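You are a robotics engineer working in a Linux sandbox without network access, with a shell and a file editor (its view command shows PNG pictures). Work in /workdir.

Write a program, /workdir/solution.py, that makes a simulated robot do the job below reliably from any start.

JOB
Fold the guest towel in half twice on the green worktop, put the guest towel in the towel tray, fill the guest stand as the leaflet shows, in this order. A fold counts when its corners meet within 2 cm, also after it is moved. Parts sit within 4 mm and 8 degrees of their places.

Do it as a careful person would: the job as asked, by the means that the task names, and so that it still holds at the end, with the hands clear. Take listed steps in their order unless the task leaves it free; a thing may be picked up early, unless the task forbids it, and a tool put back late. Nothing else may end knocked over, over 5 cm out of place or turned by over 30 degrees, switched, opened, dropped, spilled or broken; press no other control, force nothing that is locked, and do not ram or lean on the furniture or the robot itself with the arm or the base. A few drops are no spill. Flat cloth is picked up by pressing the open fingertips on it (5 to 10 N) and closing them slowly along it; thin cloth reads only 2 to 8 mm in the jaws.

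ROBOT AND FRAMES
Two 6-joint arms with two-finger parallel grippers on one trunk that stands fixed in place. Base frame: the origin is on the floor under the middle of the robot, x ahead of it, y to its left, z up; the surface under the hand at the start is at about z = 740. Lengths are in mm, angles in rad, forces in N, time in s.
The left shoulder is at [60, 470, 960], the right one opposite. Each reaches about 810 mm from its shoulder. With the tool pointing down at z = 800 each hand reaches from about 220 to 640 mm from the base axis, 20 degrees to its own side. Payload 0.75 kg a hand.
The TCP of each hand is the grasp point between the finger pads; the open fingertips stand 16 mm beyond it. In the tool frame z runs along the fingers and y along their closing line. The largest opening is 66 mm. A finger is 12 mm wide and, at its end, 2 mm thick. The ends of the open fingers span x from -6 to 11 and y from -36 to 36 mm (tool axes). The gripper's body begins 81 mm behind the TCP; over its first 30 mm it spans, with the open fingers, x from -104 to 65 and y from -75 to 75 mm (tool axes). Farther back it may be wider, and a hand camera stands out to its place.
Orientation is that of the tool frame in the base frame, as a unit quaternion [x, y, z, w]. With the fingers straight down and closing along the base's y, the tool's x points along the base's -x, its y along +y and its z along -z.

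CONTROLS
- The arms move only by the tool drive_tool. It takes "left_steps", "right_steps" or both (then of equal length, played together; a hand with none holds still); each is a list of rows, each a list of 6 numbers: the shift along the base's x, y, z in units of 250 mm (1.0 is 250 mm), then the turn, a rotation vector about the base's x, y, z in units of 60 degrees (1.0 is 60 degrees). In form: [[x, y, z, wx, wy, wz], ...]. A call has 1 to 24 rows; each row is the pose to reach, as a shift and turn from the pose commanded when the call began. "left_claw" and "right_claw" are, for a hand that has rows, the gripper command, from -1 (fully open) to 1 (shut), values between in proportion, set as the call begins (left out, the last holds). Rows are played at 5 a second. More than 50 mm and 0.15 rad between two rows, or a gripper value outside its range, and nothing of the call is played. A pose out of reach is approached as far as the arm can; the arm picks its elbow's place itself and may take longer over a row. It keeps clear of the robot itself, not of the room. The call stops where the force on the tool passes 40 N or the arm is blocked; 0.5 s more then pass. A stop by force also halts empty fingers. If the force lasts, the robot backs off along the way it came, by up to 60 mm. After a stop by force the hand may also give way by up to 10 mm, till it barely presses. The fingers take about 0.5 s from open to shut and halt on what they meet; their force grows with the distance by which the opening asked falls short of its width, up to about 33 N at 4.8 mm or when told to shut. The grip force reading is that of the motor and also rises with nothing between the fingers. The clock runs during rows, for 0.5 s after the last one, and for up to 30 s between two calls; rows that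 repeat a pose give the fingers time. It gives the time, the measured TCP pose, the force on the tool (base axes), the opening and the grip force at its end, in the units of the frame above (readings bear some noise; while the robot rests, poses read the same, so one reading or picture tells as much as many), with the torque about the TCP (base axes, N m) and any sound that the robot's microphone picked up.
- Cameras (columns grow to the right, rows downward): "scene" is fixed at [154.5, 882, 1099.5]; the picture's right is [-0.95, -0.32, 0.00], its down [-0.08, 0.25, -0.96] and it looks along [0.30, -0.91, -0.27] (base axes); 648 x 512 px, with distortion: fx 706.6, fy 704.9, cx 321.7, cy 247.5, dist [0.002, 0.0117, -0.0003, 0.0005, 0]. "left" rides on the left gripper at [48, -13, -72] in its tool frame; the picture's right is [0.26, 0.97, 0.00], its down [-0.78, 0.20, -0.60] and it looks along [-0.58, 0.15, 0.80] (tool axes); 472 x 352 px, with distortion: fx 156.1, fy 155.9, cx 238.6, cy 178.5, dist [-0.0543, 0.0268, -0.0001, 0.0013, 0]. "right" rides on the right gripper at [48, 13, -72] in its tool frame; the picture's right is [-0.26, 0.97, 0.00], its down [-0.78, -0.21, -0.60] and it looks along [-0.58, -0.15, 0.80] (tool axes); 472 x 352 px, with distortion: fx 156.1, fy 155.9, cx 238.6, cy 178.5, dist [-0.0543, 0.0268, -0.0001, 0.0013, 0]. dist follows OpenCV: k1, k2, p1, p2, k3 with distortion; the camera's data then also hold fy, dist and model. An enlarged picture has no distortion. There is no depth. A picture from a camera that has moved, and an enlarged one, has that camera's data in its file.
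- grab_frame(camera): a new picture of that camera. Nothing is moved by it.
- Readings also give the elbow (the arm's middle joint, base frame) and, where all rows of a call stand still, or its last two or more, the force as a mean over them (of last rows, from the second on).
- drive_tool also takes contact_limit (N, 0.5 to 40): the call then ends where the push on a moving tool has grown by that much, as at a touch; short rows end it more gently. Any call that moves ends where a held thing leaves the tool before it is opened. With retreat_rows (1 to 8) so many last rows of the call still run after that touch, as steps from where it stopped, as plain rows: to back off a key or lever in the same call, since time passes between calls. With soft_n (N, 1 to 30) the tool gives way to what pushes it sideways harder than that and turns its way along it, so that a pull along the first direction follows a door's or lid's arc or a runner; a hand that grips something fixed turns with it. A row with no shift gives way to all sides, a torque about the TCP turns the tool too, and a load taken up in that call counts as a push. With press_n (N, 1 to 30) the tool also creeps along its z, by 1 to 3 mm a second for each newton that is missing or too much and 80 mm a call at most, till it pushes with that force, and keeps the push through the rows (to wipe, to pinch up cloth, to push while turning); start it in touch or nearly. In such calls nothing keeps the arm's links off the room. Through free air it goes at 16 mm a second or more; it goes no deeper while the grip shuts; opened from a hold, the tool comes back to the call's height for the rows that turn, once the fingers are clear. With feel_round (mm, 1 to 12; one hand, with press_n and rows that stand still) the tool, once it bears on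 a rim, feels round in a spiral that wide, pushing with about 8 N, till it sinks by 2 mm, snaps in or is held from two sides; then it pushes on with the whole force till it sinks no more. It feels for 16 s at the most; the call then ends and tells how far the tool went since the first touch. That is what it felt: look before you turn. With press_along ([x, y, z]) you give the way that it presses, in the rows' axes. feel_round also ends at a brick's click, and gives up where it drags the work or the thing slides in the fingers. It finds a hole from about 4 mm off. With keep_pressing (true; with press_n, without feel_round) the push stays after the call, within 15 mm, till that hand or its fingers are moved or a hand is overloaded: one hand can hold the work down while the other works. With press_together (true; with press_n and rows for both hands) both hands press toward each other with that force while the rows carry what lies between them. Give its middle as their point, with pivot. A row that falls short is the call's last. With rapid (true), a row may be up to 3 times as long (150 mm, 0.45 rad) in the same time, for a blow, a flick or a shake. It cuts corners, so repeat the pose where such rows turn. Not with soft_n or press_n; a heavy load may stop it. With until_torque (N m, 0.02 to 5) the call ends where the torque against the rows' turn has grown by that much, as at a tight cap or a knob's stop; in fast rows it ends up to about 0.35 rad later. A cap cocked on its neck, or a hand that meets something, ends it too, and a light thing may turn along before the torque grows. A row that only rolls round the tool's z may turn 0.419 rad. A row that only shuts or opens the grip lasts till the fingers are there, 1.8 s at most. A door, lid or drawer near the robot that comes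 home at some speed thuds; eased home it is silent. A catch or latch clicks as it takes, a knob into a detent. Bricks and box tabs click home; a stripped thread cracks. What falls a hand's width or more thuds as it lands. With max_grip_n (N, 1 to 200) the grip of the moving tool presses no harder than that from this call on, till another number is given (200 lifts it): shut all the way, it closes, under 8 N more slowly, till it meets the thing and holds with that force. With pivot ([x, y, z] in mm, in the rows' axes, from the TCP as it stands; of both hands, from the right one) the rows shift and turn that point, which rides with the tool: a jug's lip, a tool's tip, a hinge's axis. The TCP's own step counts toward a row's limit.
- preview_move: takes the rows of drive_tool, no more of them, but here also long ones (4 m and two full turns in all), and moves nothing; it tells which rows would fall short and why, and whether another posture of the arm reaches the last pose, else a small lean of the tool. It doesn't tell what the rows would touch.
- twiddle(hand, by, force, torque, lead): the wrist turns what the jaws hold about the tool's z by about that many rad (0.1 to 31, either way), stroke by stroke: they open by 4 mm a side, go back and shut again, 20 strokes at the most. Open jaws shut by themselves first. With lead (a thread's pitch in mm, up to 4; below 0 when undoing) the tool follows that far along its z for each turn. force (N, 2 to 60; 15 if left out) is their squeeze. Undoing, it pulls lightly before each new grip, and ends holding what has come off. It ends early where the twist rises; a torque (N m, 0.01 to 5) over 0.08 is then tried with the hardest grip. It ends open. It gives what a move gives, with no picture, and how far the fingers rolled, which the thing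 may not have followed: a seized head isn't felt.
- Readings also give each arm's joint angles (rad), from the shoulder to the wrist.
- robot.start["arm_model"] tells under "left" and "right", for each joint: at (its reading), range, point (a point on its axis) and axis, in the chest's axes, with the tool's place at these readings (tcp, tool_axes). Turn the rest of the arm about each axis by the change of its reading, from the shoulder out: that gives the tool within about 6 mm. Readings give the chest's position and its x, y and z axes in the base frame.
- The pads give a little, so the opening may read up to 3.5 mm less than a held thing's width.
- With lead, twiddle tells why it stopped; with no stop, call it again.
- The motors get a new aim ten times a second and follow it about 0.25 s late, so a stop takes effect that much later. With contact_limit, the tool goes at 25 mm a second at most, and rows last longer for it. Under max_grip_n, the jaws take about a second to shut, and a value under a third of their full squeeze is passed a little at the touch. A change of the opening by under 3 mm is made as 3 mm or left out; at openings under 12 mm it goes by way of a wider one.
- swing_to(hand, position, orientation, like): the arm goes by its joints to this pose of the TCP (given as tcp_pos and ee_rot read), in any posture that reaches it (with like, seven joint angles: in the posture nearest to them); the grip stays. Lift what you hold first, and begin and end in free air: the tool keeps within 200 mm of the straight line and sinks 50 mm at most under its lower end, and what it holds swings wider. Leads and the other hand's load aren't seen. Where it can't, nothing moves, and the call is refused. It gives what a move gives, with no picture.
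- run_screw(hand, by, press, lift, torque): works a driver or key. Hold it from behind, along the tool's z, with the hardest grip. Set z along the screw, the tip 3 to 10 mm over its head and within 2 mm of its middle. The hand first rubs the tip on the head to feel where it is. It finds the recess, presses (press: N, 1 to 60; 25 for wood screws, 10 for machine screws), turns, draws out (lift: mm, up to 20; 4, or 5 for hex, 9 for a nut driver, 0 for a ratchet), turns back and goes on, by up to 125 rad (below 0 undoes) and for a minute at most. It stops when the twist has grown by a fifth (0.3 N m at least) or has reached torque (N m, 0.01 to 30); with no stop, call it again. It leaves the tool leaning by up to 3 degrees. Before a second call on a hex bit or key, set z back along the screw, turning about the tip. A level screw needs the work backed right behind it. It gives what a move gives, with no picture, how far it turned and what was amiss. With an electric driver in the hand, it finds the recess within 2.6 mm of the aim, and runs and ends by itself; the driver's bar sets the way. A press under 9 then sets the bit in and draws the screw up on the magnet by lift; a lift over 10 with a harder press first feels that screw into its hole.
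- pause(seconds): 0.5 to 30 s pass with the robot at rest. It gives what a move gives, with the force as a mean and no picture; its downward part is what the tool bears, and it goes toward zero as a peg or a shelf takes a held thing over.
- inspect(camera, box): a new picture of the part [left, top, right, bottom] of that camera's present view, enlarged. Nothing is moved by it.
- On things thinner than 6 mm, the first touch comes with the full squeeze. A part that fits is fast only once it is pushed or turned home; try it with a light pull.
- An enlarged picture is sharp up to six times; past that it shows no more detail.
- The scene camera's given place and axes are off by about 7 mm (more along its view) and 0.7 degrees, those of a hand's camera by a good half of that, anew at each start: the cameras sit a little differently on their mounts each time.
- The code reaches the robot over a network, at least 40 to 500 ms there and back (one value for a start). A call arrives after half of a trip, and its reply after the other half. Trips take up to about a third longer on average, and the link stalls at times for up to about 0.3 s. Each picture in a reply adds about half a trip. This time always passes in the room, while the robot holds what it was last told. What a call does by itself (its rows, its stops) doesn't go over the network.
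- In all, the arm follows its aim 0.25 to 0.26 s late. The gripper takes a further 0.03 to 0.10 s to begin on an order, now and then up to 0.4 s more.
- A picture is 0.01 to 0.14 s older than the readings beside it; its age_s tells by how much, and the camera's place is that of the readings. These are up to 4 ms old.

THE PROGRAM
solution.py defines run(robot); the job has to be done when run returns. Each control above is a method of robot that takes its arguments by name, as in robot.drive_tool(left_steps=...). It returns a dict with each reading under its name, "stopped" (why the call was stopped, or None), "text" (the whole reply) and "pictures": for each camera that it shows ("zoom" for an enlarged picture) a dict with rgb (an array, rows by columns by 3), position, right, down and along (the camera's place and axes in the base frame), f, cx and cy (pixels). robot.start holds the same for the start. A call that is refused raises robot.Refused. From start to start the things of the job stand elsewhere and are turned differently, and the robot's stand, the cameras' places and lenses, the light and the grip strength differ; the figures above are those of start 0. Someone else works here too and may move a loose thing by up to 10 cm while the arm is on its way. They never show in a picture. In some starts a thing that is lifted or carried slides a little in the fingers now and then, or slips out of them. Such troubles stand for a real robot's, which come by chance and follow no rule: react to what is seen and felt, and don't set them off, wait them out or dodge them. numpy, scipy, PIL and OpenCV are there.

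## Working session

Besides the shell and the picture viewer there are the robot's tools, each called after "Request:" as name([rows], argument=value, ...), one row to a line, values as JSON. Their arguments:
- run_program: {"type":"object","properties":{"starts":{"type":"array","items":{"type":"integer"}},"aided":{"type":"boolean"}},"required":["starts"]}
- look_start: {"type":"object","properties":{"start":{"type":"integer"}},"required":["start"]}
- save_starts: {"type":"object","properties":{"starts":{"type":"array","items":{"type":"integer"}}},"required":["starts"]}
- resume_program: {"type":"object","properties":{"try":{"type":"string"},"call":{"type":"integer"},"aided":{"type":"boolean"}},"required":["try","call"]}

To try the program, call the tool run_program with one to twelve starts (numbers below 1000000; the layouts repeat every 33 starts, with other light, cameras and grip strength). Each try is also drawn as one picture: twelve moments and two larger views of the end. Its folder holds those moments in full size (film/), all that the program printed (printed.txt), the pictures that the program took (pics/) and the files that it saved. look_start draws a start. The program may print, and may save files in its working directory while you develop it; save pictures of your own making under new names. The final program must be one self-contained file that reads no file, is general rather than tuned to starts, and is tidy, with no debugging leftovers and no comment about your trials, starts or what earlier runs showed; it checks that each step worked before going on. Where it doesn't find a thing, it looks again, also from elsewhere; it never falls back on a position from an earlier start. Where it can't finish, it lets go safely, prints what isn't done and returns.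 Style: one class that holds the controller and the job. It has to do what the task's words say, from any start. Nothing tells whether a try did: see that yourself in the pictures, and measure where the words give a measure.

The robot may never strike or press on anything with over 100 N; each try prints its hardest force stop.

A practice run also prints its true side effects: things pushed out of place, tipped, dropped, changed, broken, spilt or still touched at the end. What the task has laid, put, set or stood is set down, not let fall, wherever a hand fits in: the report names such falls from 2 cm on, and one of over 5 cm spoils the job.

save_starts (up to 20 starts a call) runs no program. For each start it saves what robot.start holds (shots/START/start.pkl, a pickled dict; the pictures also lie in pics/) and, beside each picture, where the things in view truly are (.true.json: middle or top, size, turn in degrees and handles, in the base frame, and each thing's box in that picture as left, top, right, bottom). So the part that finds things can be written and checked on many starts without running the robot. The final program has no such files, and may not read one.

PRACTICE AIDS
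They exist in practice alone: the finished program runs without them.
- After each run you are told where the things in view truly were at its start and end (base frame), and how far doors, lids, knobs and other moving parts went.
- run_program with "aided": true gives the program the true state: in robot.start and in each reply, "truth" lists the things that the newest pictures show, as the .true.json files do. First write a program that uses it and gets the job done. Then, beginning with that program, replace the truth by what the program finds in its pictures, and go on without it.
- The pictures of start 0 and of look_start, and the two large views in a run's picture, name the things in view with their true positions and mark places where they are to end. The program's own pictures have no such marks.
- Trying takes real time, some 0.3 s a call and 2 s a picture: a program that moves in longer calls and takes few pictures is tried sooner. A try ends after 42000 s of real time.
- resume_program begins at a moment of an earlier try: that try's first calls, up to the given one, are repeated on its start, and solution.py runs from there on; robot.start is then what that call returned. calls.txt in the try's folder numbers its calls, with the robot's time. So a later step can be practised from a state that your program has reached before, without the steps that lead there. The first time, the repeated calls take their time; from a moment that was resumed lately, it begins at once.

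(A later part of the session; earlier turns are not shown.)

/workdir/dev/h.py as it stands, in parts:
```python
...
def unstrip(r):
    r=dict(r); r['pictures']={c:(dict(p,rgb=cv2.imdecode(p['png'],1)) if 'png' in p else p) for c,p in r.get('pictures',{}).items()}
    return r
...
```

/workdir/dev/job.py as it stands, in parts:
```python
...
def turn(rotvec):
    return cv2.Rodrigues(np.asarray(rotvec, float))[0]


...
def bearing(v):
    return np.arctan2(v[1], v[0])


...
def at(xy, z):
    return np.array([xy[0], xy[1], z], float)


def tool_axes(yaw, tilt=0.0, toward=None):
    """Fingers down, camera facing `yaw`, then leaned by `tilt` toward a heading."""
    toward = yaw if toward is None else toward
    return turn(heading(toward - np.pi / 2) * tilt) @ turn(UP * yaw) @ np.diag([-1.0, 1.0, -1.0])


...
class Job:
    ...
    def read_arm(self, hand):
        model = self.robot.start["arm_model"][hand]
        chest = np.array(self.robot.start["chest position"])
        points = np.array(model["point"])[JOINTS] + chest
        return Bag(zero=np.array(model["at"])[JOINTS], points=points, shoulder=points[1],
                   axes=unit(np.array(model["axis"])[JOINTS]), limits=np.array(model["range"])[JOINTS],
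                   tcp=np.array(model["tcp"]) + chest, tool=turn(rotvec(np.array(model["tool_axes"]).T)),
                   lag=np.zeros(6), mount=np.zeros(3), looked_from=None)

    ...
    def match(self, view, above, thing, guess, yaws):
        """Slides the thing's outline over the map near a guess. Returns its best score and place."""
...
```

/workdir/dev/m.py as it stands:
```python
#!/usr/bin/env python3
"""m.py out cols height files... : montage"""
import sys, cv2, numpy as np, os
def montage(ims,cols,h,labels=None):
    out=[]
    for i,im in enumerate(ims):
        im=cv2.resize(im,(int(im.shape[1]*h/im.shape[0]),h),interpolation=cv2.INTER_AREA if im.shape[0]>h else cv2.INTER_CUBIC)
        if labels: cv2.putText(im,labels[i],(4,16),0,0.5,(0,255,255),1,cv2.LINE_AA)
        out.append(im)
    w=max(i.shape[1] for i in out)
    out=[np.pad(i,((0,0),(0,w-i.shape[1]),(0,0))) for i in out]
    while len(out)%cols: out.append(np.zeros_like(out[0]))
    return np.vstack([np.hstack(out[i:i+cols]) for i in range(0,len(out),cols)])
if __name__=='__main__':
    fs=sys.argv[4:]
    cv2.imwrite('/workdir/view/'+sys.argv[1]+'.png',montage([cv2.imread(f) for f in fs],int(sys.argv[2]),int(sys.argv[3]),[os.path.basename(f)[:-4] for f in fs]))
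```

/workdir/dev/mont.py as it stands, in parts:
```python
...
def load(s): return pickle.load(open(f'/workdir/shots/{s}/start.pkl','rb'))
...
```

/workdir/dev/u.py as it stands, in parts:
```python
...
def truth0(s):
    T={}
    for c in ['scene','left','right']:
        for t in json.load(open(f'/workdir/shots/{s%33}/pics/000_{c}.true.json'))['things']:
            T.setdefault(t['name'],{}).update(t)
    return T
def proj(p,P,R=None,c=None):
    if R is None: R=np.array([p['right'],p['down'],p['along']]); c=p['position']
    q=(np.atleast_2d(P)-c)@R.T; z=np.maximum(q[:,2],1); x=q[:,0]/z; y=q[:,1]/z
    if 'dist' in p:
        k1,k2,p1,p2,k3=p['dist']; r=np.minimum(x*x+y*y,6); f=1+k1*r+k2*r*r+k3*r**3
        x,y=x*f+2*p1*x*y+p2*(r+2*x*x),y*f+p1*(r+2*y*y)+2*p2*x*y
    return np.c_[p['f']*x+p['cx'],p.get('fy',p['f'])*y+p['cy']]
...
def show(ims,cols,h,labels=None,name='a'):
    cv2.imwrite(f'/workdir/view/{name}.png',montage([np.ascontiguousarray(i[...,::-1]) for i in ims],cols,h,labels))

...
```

View /workdir/view/a.png

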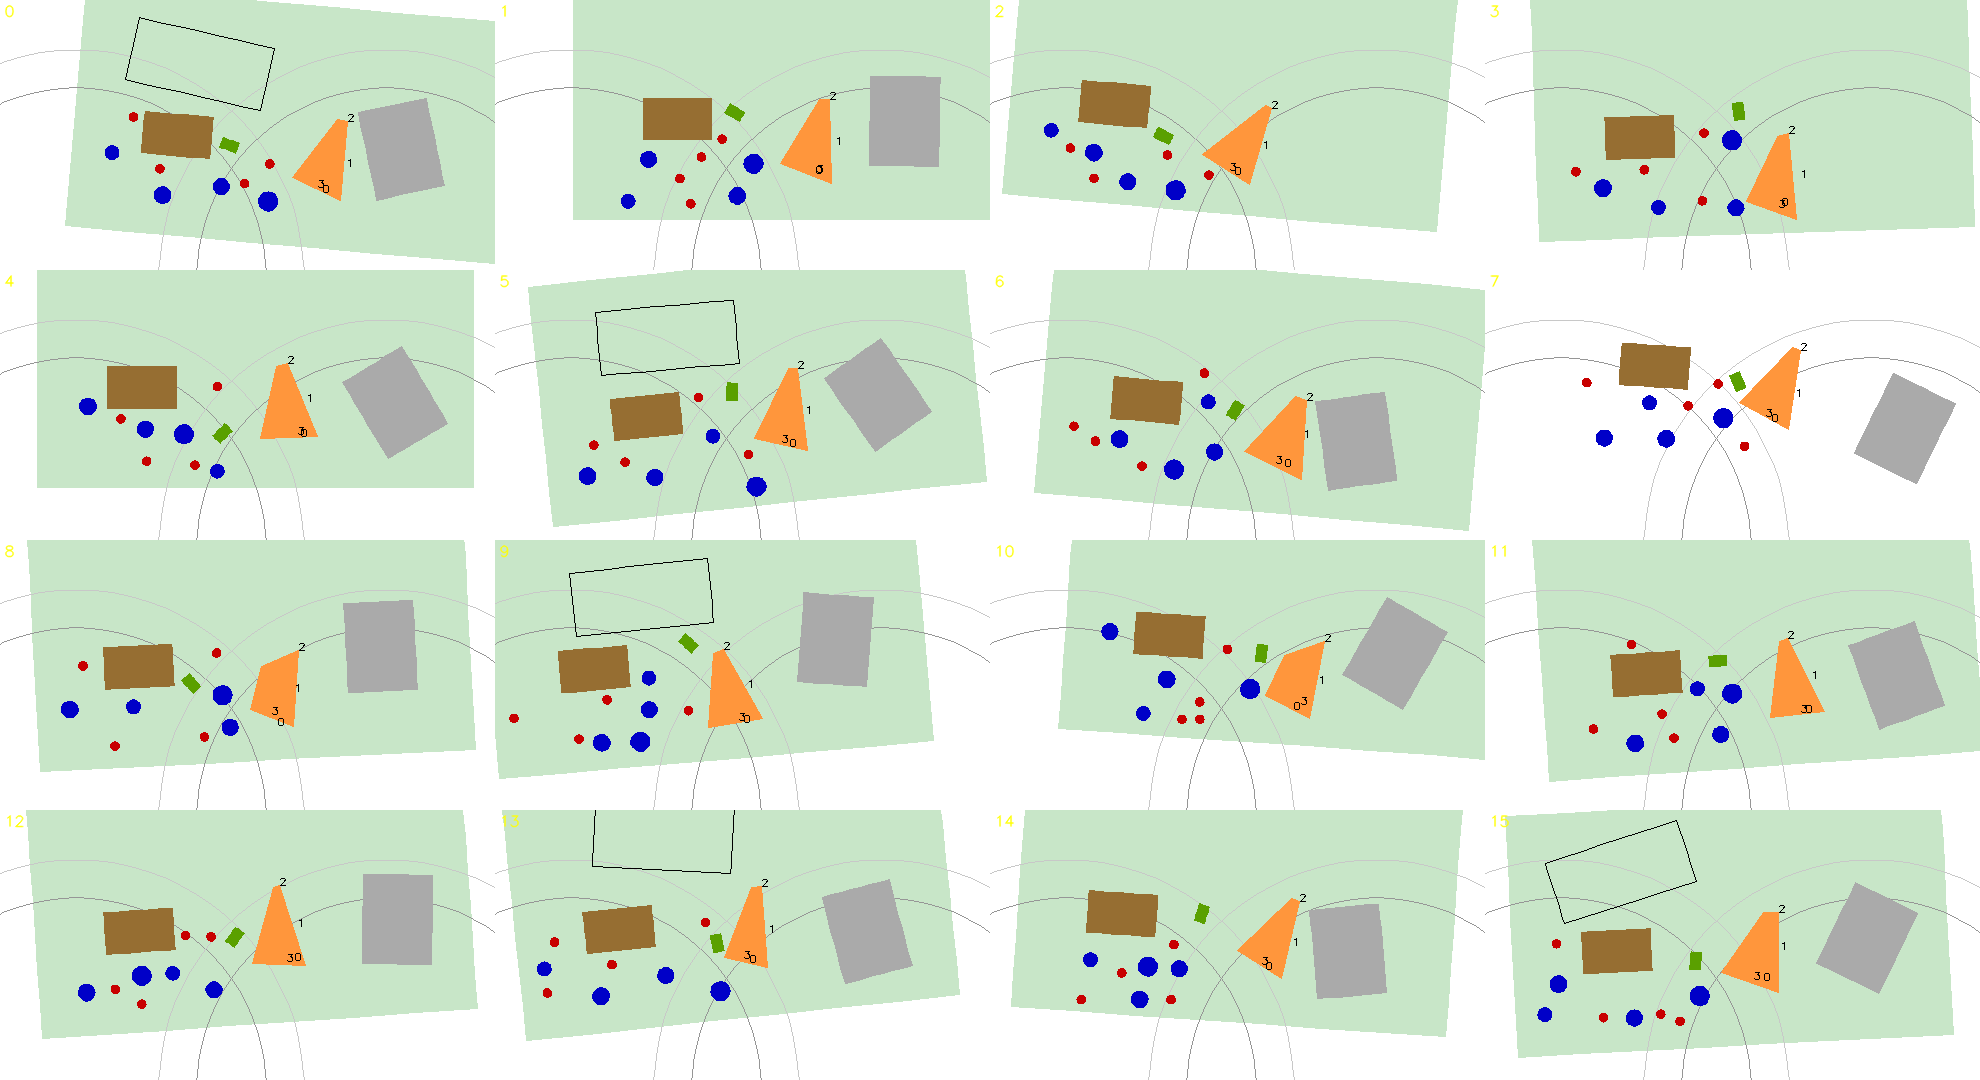

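```bash
cd /workdir/dev && cat > q.py <<'E'
from u import *
import collections,re
st=pickle.load(open('/workdir/shots/0/start.pkl','rb'))
m=st['arm_model']['left']
for k in m: print(k,np.array(m[k]).round(2).tolist())
seen=collections.Counter(); ex={}
for f in sorted(glob.glob('/workdir/runs/0*/log.pkl')):
    try: s,log=pickle.load(open(f,'rb'))
    except Exception: continue
    for l in log:
        t=l[2].get('text','')
        for line in t.split('\n'):
            if re.match(r'^(left_|right_|clock|chest)',line): continue
            key=re.sub(r'[-\d.]+','#',line)[:70]
            seen[key]+=1; ex[key]=(line[:330],l[2].get('stopped'))
for k,n in seen.most_common(25): print(n,ex[k])
E
python3 q.py
```

```text
at [0.93, 0.42, 0.0, 1.21, -0.0, 1.53, 0.93]
range [[-3.05, 3.05], [-1.82, 1.22], [0.0, 0.0], [0.03, 3.11], [-3.05, 3.05], [-1.83, 2.2], [-3.05, 3.05]]
point [[60.0, 470.0, -48.1], [60.0, 470.0, 0.0], [60.0, 470.0, 0.0], [166.0, 327.2, 248.8], [285.0, 167.0, 236.6], [344.5, 86.8, 230.5], [343.6, 88.2, 125.7]]
axis [[0.0, 0.0, -1.0], [0.8, 0.6, 0.0], [0.0, 0.0, 0.0], [0.8, 0.6, 0.0], [-0.6, 0.8, 0.06], [0.8, 0.6, 0.0], [0.01, -0.01, 1.0]]Traceback (most recent call last):
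  File "/workdir/dev/q.py", line 5, in <module>
    for k in m: print(k,np.array(m[k]).round(2).tolist())
                        ~~~~~~~~~~~~~~~~~~~~^^^
numpy._core._exceptions._UFuncOutputCastingError: Cannot cast ufunc 'multiply' output from dtype('float64') to dtype('bool') with casting rule 'same_kind'
```

```bash
cd /workdir/dev && sed -i '/^for k in m/d' q.py && python3 q.py
```

```text
1677 ("right joints allow a turn about the tool's z of: [3.84, -2.269]", None)
1202 ("left joints allow a turn about the tool's z of: [1.571, -4.363]", None)
1036 ('taken', None)
689 ('3.30 times; it has an f, cx and cy of its own', None)
58 ("left hand out of reach, approached as far as the arm can: row 1 (row 1: the arm would meet the robot's body; short by 18.0 mm and 0.0 rad)", None)
48 ('right hand out of reach, approached as far as the arm can: row 6 (row 6: joint 6 at its end (1 is at the shoulder); short by 5.0 mm and 0.017 rad)', None)
41 ('stops so far: 6, the hardest at 50 N', None)
17 ('stopped in row 4 (right hand): the force on the tool passed its limit at 40 N (the readings are from after the stop); the commanded pose is now the measured one', 'stopped in row 4 (right hand): the force on the tool passed its limit at 40 N (the readings are from after the stop); the commanded pose is now the measured one')
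13 ('every row is in reach', None)
8 ('stopped in row 18 (right hand): the held thing left the tool; the commanded pose is now the measured one', 'stopped in row 18 (right hand): the held thing left the tool; the commanded pose is now the measured one')
1 ('stopped in row 11 (left hand): the held thing left the tool; the commanded pose is now the measured one', 'stopped in row 11 (left hand): the held thing left the tool; the commanded pose is now the measured one')
1 ("left hand would fall short: row 1 (row 1: the arm would meet the robot's body; short by 47.0 mm and 0.192 rad; no clear posture reaches the last pose from here; it does with the tool turned by [0.0, 0.262, 0.017] rad about the base axes)", None)
```

```bash
cd /workdir/dev && cat > q.py <<'E'
from u import *
best=[]
for f in sorted(glob.glob('/workdir/runs/0*/log.pkl')):
    try: s,log=pickle.load(open(f,'rb'))
    except Exception: continue
    for i,l in enumerate(log):
        if l[1].get('camera')!='scene' or len(l)<5: continue
        p=list(l[2]['pictures'].values())[0]
        for h in('left','right'):
            P=np.array(l[4][h+'_tcp_pos']); R=Rot.from_quat(l[4][h+'_ee_rot']).as_matrix(); d=P-p['position']; D=np.linalg.norm(d); d/=D
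            uv=proj(p,np.array([P,P-R[:,2]*110]))
            if (uv>25).all() and (uv<[620,490]).all() and l[4][h+'_gripper_width']>30:
                best.append((abs(d@R[:,0]),p['f']/D,f,i,h,abs(d@R[:,1])))
sel=sorted([b for b in best if b[1]>.8],key=lambda b:-b[0])[:3]+sorted([b for b in best if b[1]>1],key=lambda b:-b[5])[:1]
ims=[]
for b in sel:
    s,log=pickle.load(open(b[2],'rb')); l=log[b[3]]; h=b[4]; p=list(unstrip(l[2])['pictures'].values())[0]; print(b,l[4][h+'_gripper_width'])
    P=np.array(l[4][h+'_tcp_pos']); R=Rot.from_quat(l[4][h+'_ee_rot']).as_matrix(); a=R[:,1] if b[0]>b[5] else R[:,0]
    g=np.stack(np.meshgrid(np.arange(-140,140,.6),np.arange(-220,50,.6)),-1); W=P+g[...,:1]*a+g[...,1:]*R[:,2]
    im=cv2.remap(p['rgb'],proj(p,W.reshape(-1,3)).reshape(g.shape).astype(np.float32),None,cv2.INTER_CUBIC); im=(255*(im/255)**.6).astype(np.uint8)
    for v in range(-200,50,20): cv2.circle(im,(int(140/.6),int((v+220)/.6)),2,(255,0,0),-1)
    for v in range(-120,121,20): cv2.circle(im,(int((v+140)/.6),int(220/.6)),2,(255,0,0),-1)
    ims.append(im)
show(ims,4,450)
E
python3 q.py
```

```text
(np.float64(0.799193664356922), np.float64(0.933976874681601), '/workdir/runs/010_start30/log.pkl', 57, 'left', np.float64(0.5950192642802716)) 65.9
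(np.float64(0.7972920451502462), np.float64(0.9340158831274719), '/workdir/runs/010_start30/log.pkl', 60, 'left', np.float64(0.5976536784275909)) 65.9
(np.float64(0.7937547124513944), np.float64(0.9339059770267216), '/workdir/runs/010_start30/log.pkl', 54, 'left', np.float64(0.6021517602910982)) 65.9
(np.float64(0.22180375786170853), np.float64(1.2277674180036207), '/workdir/runs/008_start0/log.pkl', 3, 'left', np.float64(0.953490092538961)) 66.0
```

View /workdir/view/a.png

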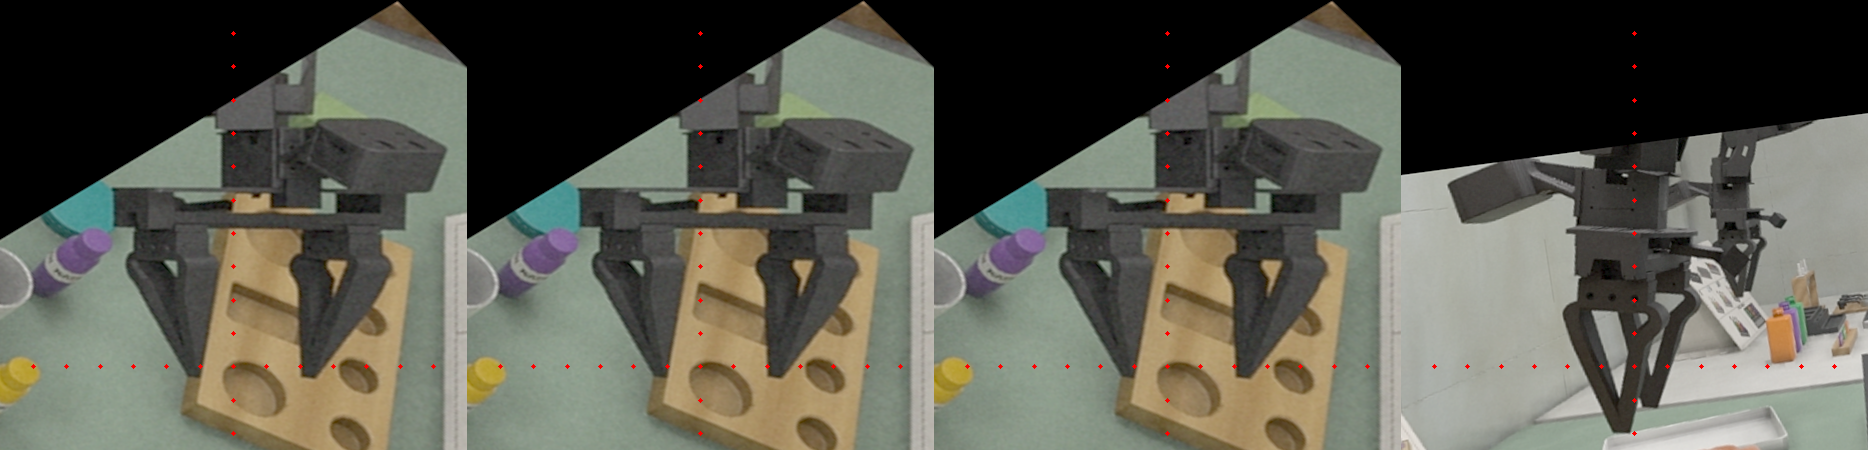

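```bash
cd /workdir/dev && cat > q.py <<'E'
from u import *
import job as J
def need(P,sy):
    S=np.array([60,sy,960.]); o=J.bearing(P-S)
    for t in np.arange(0,1.5,.02):
        z=J.tool_axes(o,t)[:,2]; w=P-200*z-S; d=np.linalg.norm(w)
        if d<590: return t,(np.pi/2-t)+np.arcsin(w[2]/d)-np.arccos(d/606)
    return 9,0
for s in range(33):
    T=truth0(s); st=T['guest stand']; R=J.turn(J.UP*np.radians(st['yaw'])); R=R*np.sign(R[0,1]) ; c=np.array(st['centre'])
    o=[]
    for p,z in(((78,39),53),((26,39),53),((72,-27),39),((4,-27),31)):
        P=J.at(c+R@[*p,0],740+z); o.append('%.2f/%.2f'%(need(P,470)[0],need(P,-470)[0]))
    far=max((min(need(np.array(t['centre']),470)[0],need(np.array(t['centre']),-470)[0]),n) for n,t in T.items() if 'foot_top_z' in t and n not in('leaflet','guest stand'))
    print(s,c[:2],st['yaw'],*o,'%.2f'%far[0],far[1])
E
python3 q.py
```

```text
0 [492. 164.] -95.0 0.08/0.74 0.00/1.14 0.00/0.54 0.00/0.98 0.12 wrapped guest soap
1 [541. 148.] -90.0 0.34/0.96 0.20/9.00 0.06/0.66 0.00/1.18 0.42 wrapped guest soap
2 [586. 324.] -95.0 0.08/9.00 0.02/9.00 0.00/9.00 0.00/9.00 0.00 yellow miniature
3 [485. 232.] -88.0 0.00/9.00 0.00/9.00 0.00/0.92 0.00/9.00 0.30 wrapped guest soap
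4 [545. 272.] -90.0 0.02/9.00 0.00/9.00 0.00/9.00 0.00/9.00 0.30 red miniature
5 [458. 242.] -84.0 0.00/9.00 0.00/9.00 0.00/0.88 0.00/9.00 0.34 wrapped guest soap
6 [506. 227.] -95.0 0.00/9.00 0.00/9.00 0.00/0.98 0.00/9.00 0.44 red miniature
7 [610. 187.] -94.0 0.52/9.00 0.40/9.00 0.20/9.00 0.04/9.00 0.48 blue miniature
8 [518. 281.] -87.0 0.00/9.00 0.00/9.00 0.00/9.00 0.00/9.00 0.34 red miniature
9 [510. 401.] -85.0 0.00/9.00 0.00/9.00 0.00/9.00 0.00/9.00 0.24 wrapped guest soap
10 [613. 158.] -94.0 0.62/9.00 0.48/9.00 0.30/1.14 0.12/9.00 0.48 yellow miniature
11 [496. 212.] -86.0 0.00/9.00 0.00/9.00 0.00/0.84 0.00/9.00 0.40 wrapped guest soap
12 [534. 279.] -86.0 0.00/9.00 0.00/9.00 0.00/9.00 0.00/9.00 0.30 wrapped guest soap
13 [540. 325.] -84.0 0.00/9.00 0.00/9.00 0.00/9.00 0.00/9.00 0.28 yellow miniature
14 [587. 301.] -94.0 0.14/9.00 0.06/9.00 0.00/9.00 0.00/9.00 0.42 wrapped guest soap
15 [473. 302.] -87.0 0.00/9.00 0.00/9.00 0.00/9.00 0.00/9.00 0.00 yellow miniature
16 [506. 299.] -85.0 0.00/9.00 0.00/9.00 0.00/9.00 0.00/9.00 0.38 purple miniature
17 [556. 257.] -91.0 0.10/9.00 0.00/9.00 0.00/9.00 0.00/9.00 0.42 wrapped guest soap
18 [540.  59.] -91.0 0.66/0.52 0.46/0.74 0.38/0.28 0.14/0.56 0.24 wrapped guest soap
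19 [527. 165.] -91.0 0.24/0.96 0.08/9.00 0.00/0.68 0.00/9.00 0.14 tumbler cover
20 [546. 247.] -88.0 0.10/9.00 0.00/9.00 0.00/9.00 0.00/9.00 0.52 red miniature
21 [539. 215.] -84.0 0.16/9.00 0.02/9.00 0.00/1.16 0.00/9.00 0.14 blue miniature
22 [574. 271.] -92.0 0.14/9.00 0.04/9.00 0.00/9.00 0.00/9.00 0.32 blue miniature
23 [525. 284.] -90.0 0.00/9.00 0.00/9.00 0.00/9.00 0.00/9.00 0.32 red miniature
24 [549. 273.] -89.0 0.04/9.00 0.00/9.00 0.00/9.00 0.00/9.00 0.68 red miniature
25 [502. 330.] -87.0 0.00/9.00 0.00/9.00 0.00/9.00 0.00/9.00 0.12 wrapped guest soap
26 [559. 318.] -90.0 0.00/9.00 0.00/9.00 0.00/9.00 0.00/9.00 0.44 pot lid
27 [553. 262.] -96.0 0.06/9.00 0.00/9.00 0.00/9.00 0.00/9.00 0.50 wrapped guest soap
28 [550. 171.] -90.0 0.32/9.00 0.16/9.00 0.02/0.82 0.00/9.00 0.26 wrapped guest soap
29 [546. 239.] -91.0 0.10/9.00 0.00/9.00 0.00/9.00 0.00/9.00 0.26 purple miniature
30 [490. 249.] -83.0 0.00/9.00 0.00/9.00 0.00/1.18 0.00/9.00 0.38 red miniature
31 [545. 336.] -95.0 0.00/9.00 0.00/9.00 0.00/9.00 0.00/9.00 0.30 red miniature
32 [566. 237.] -89.0 0.20/9.00 0.08/9.00 0.00/9.00 0.00/9.00 0.44 blue miniature
```

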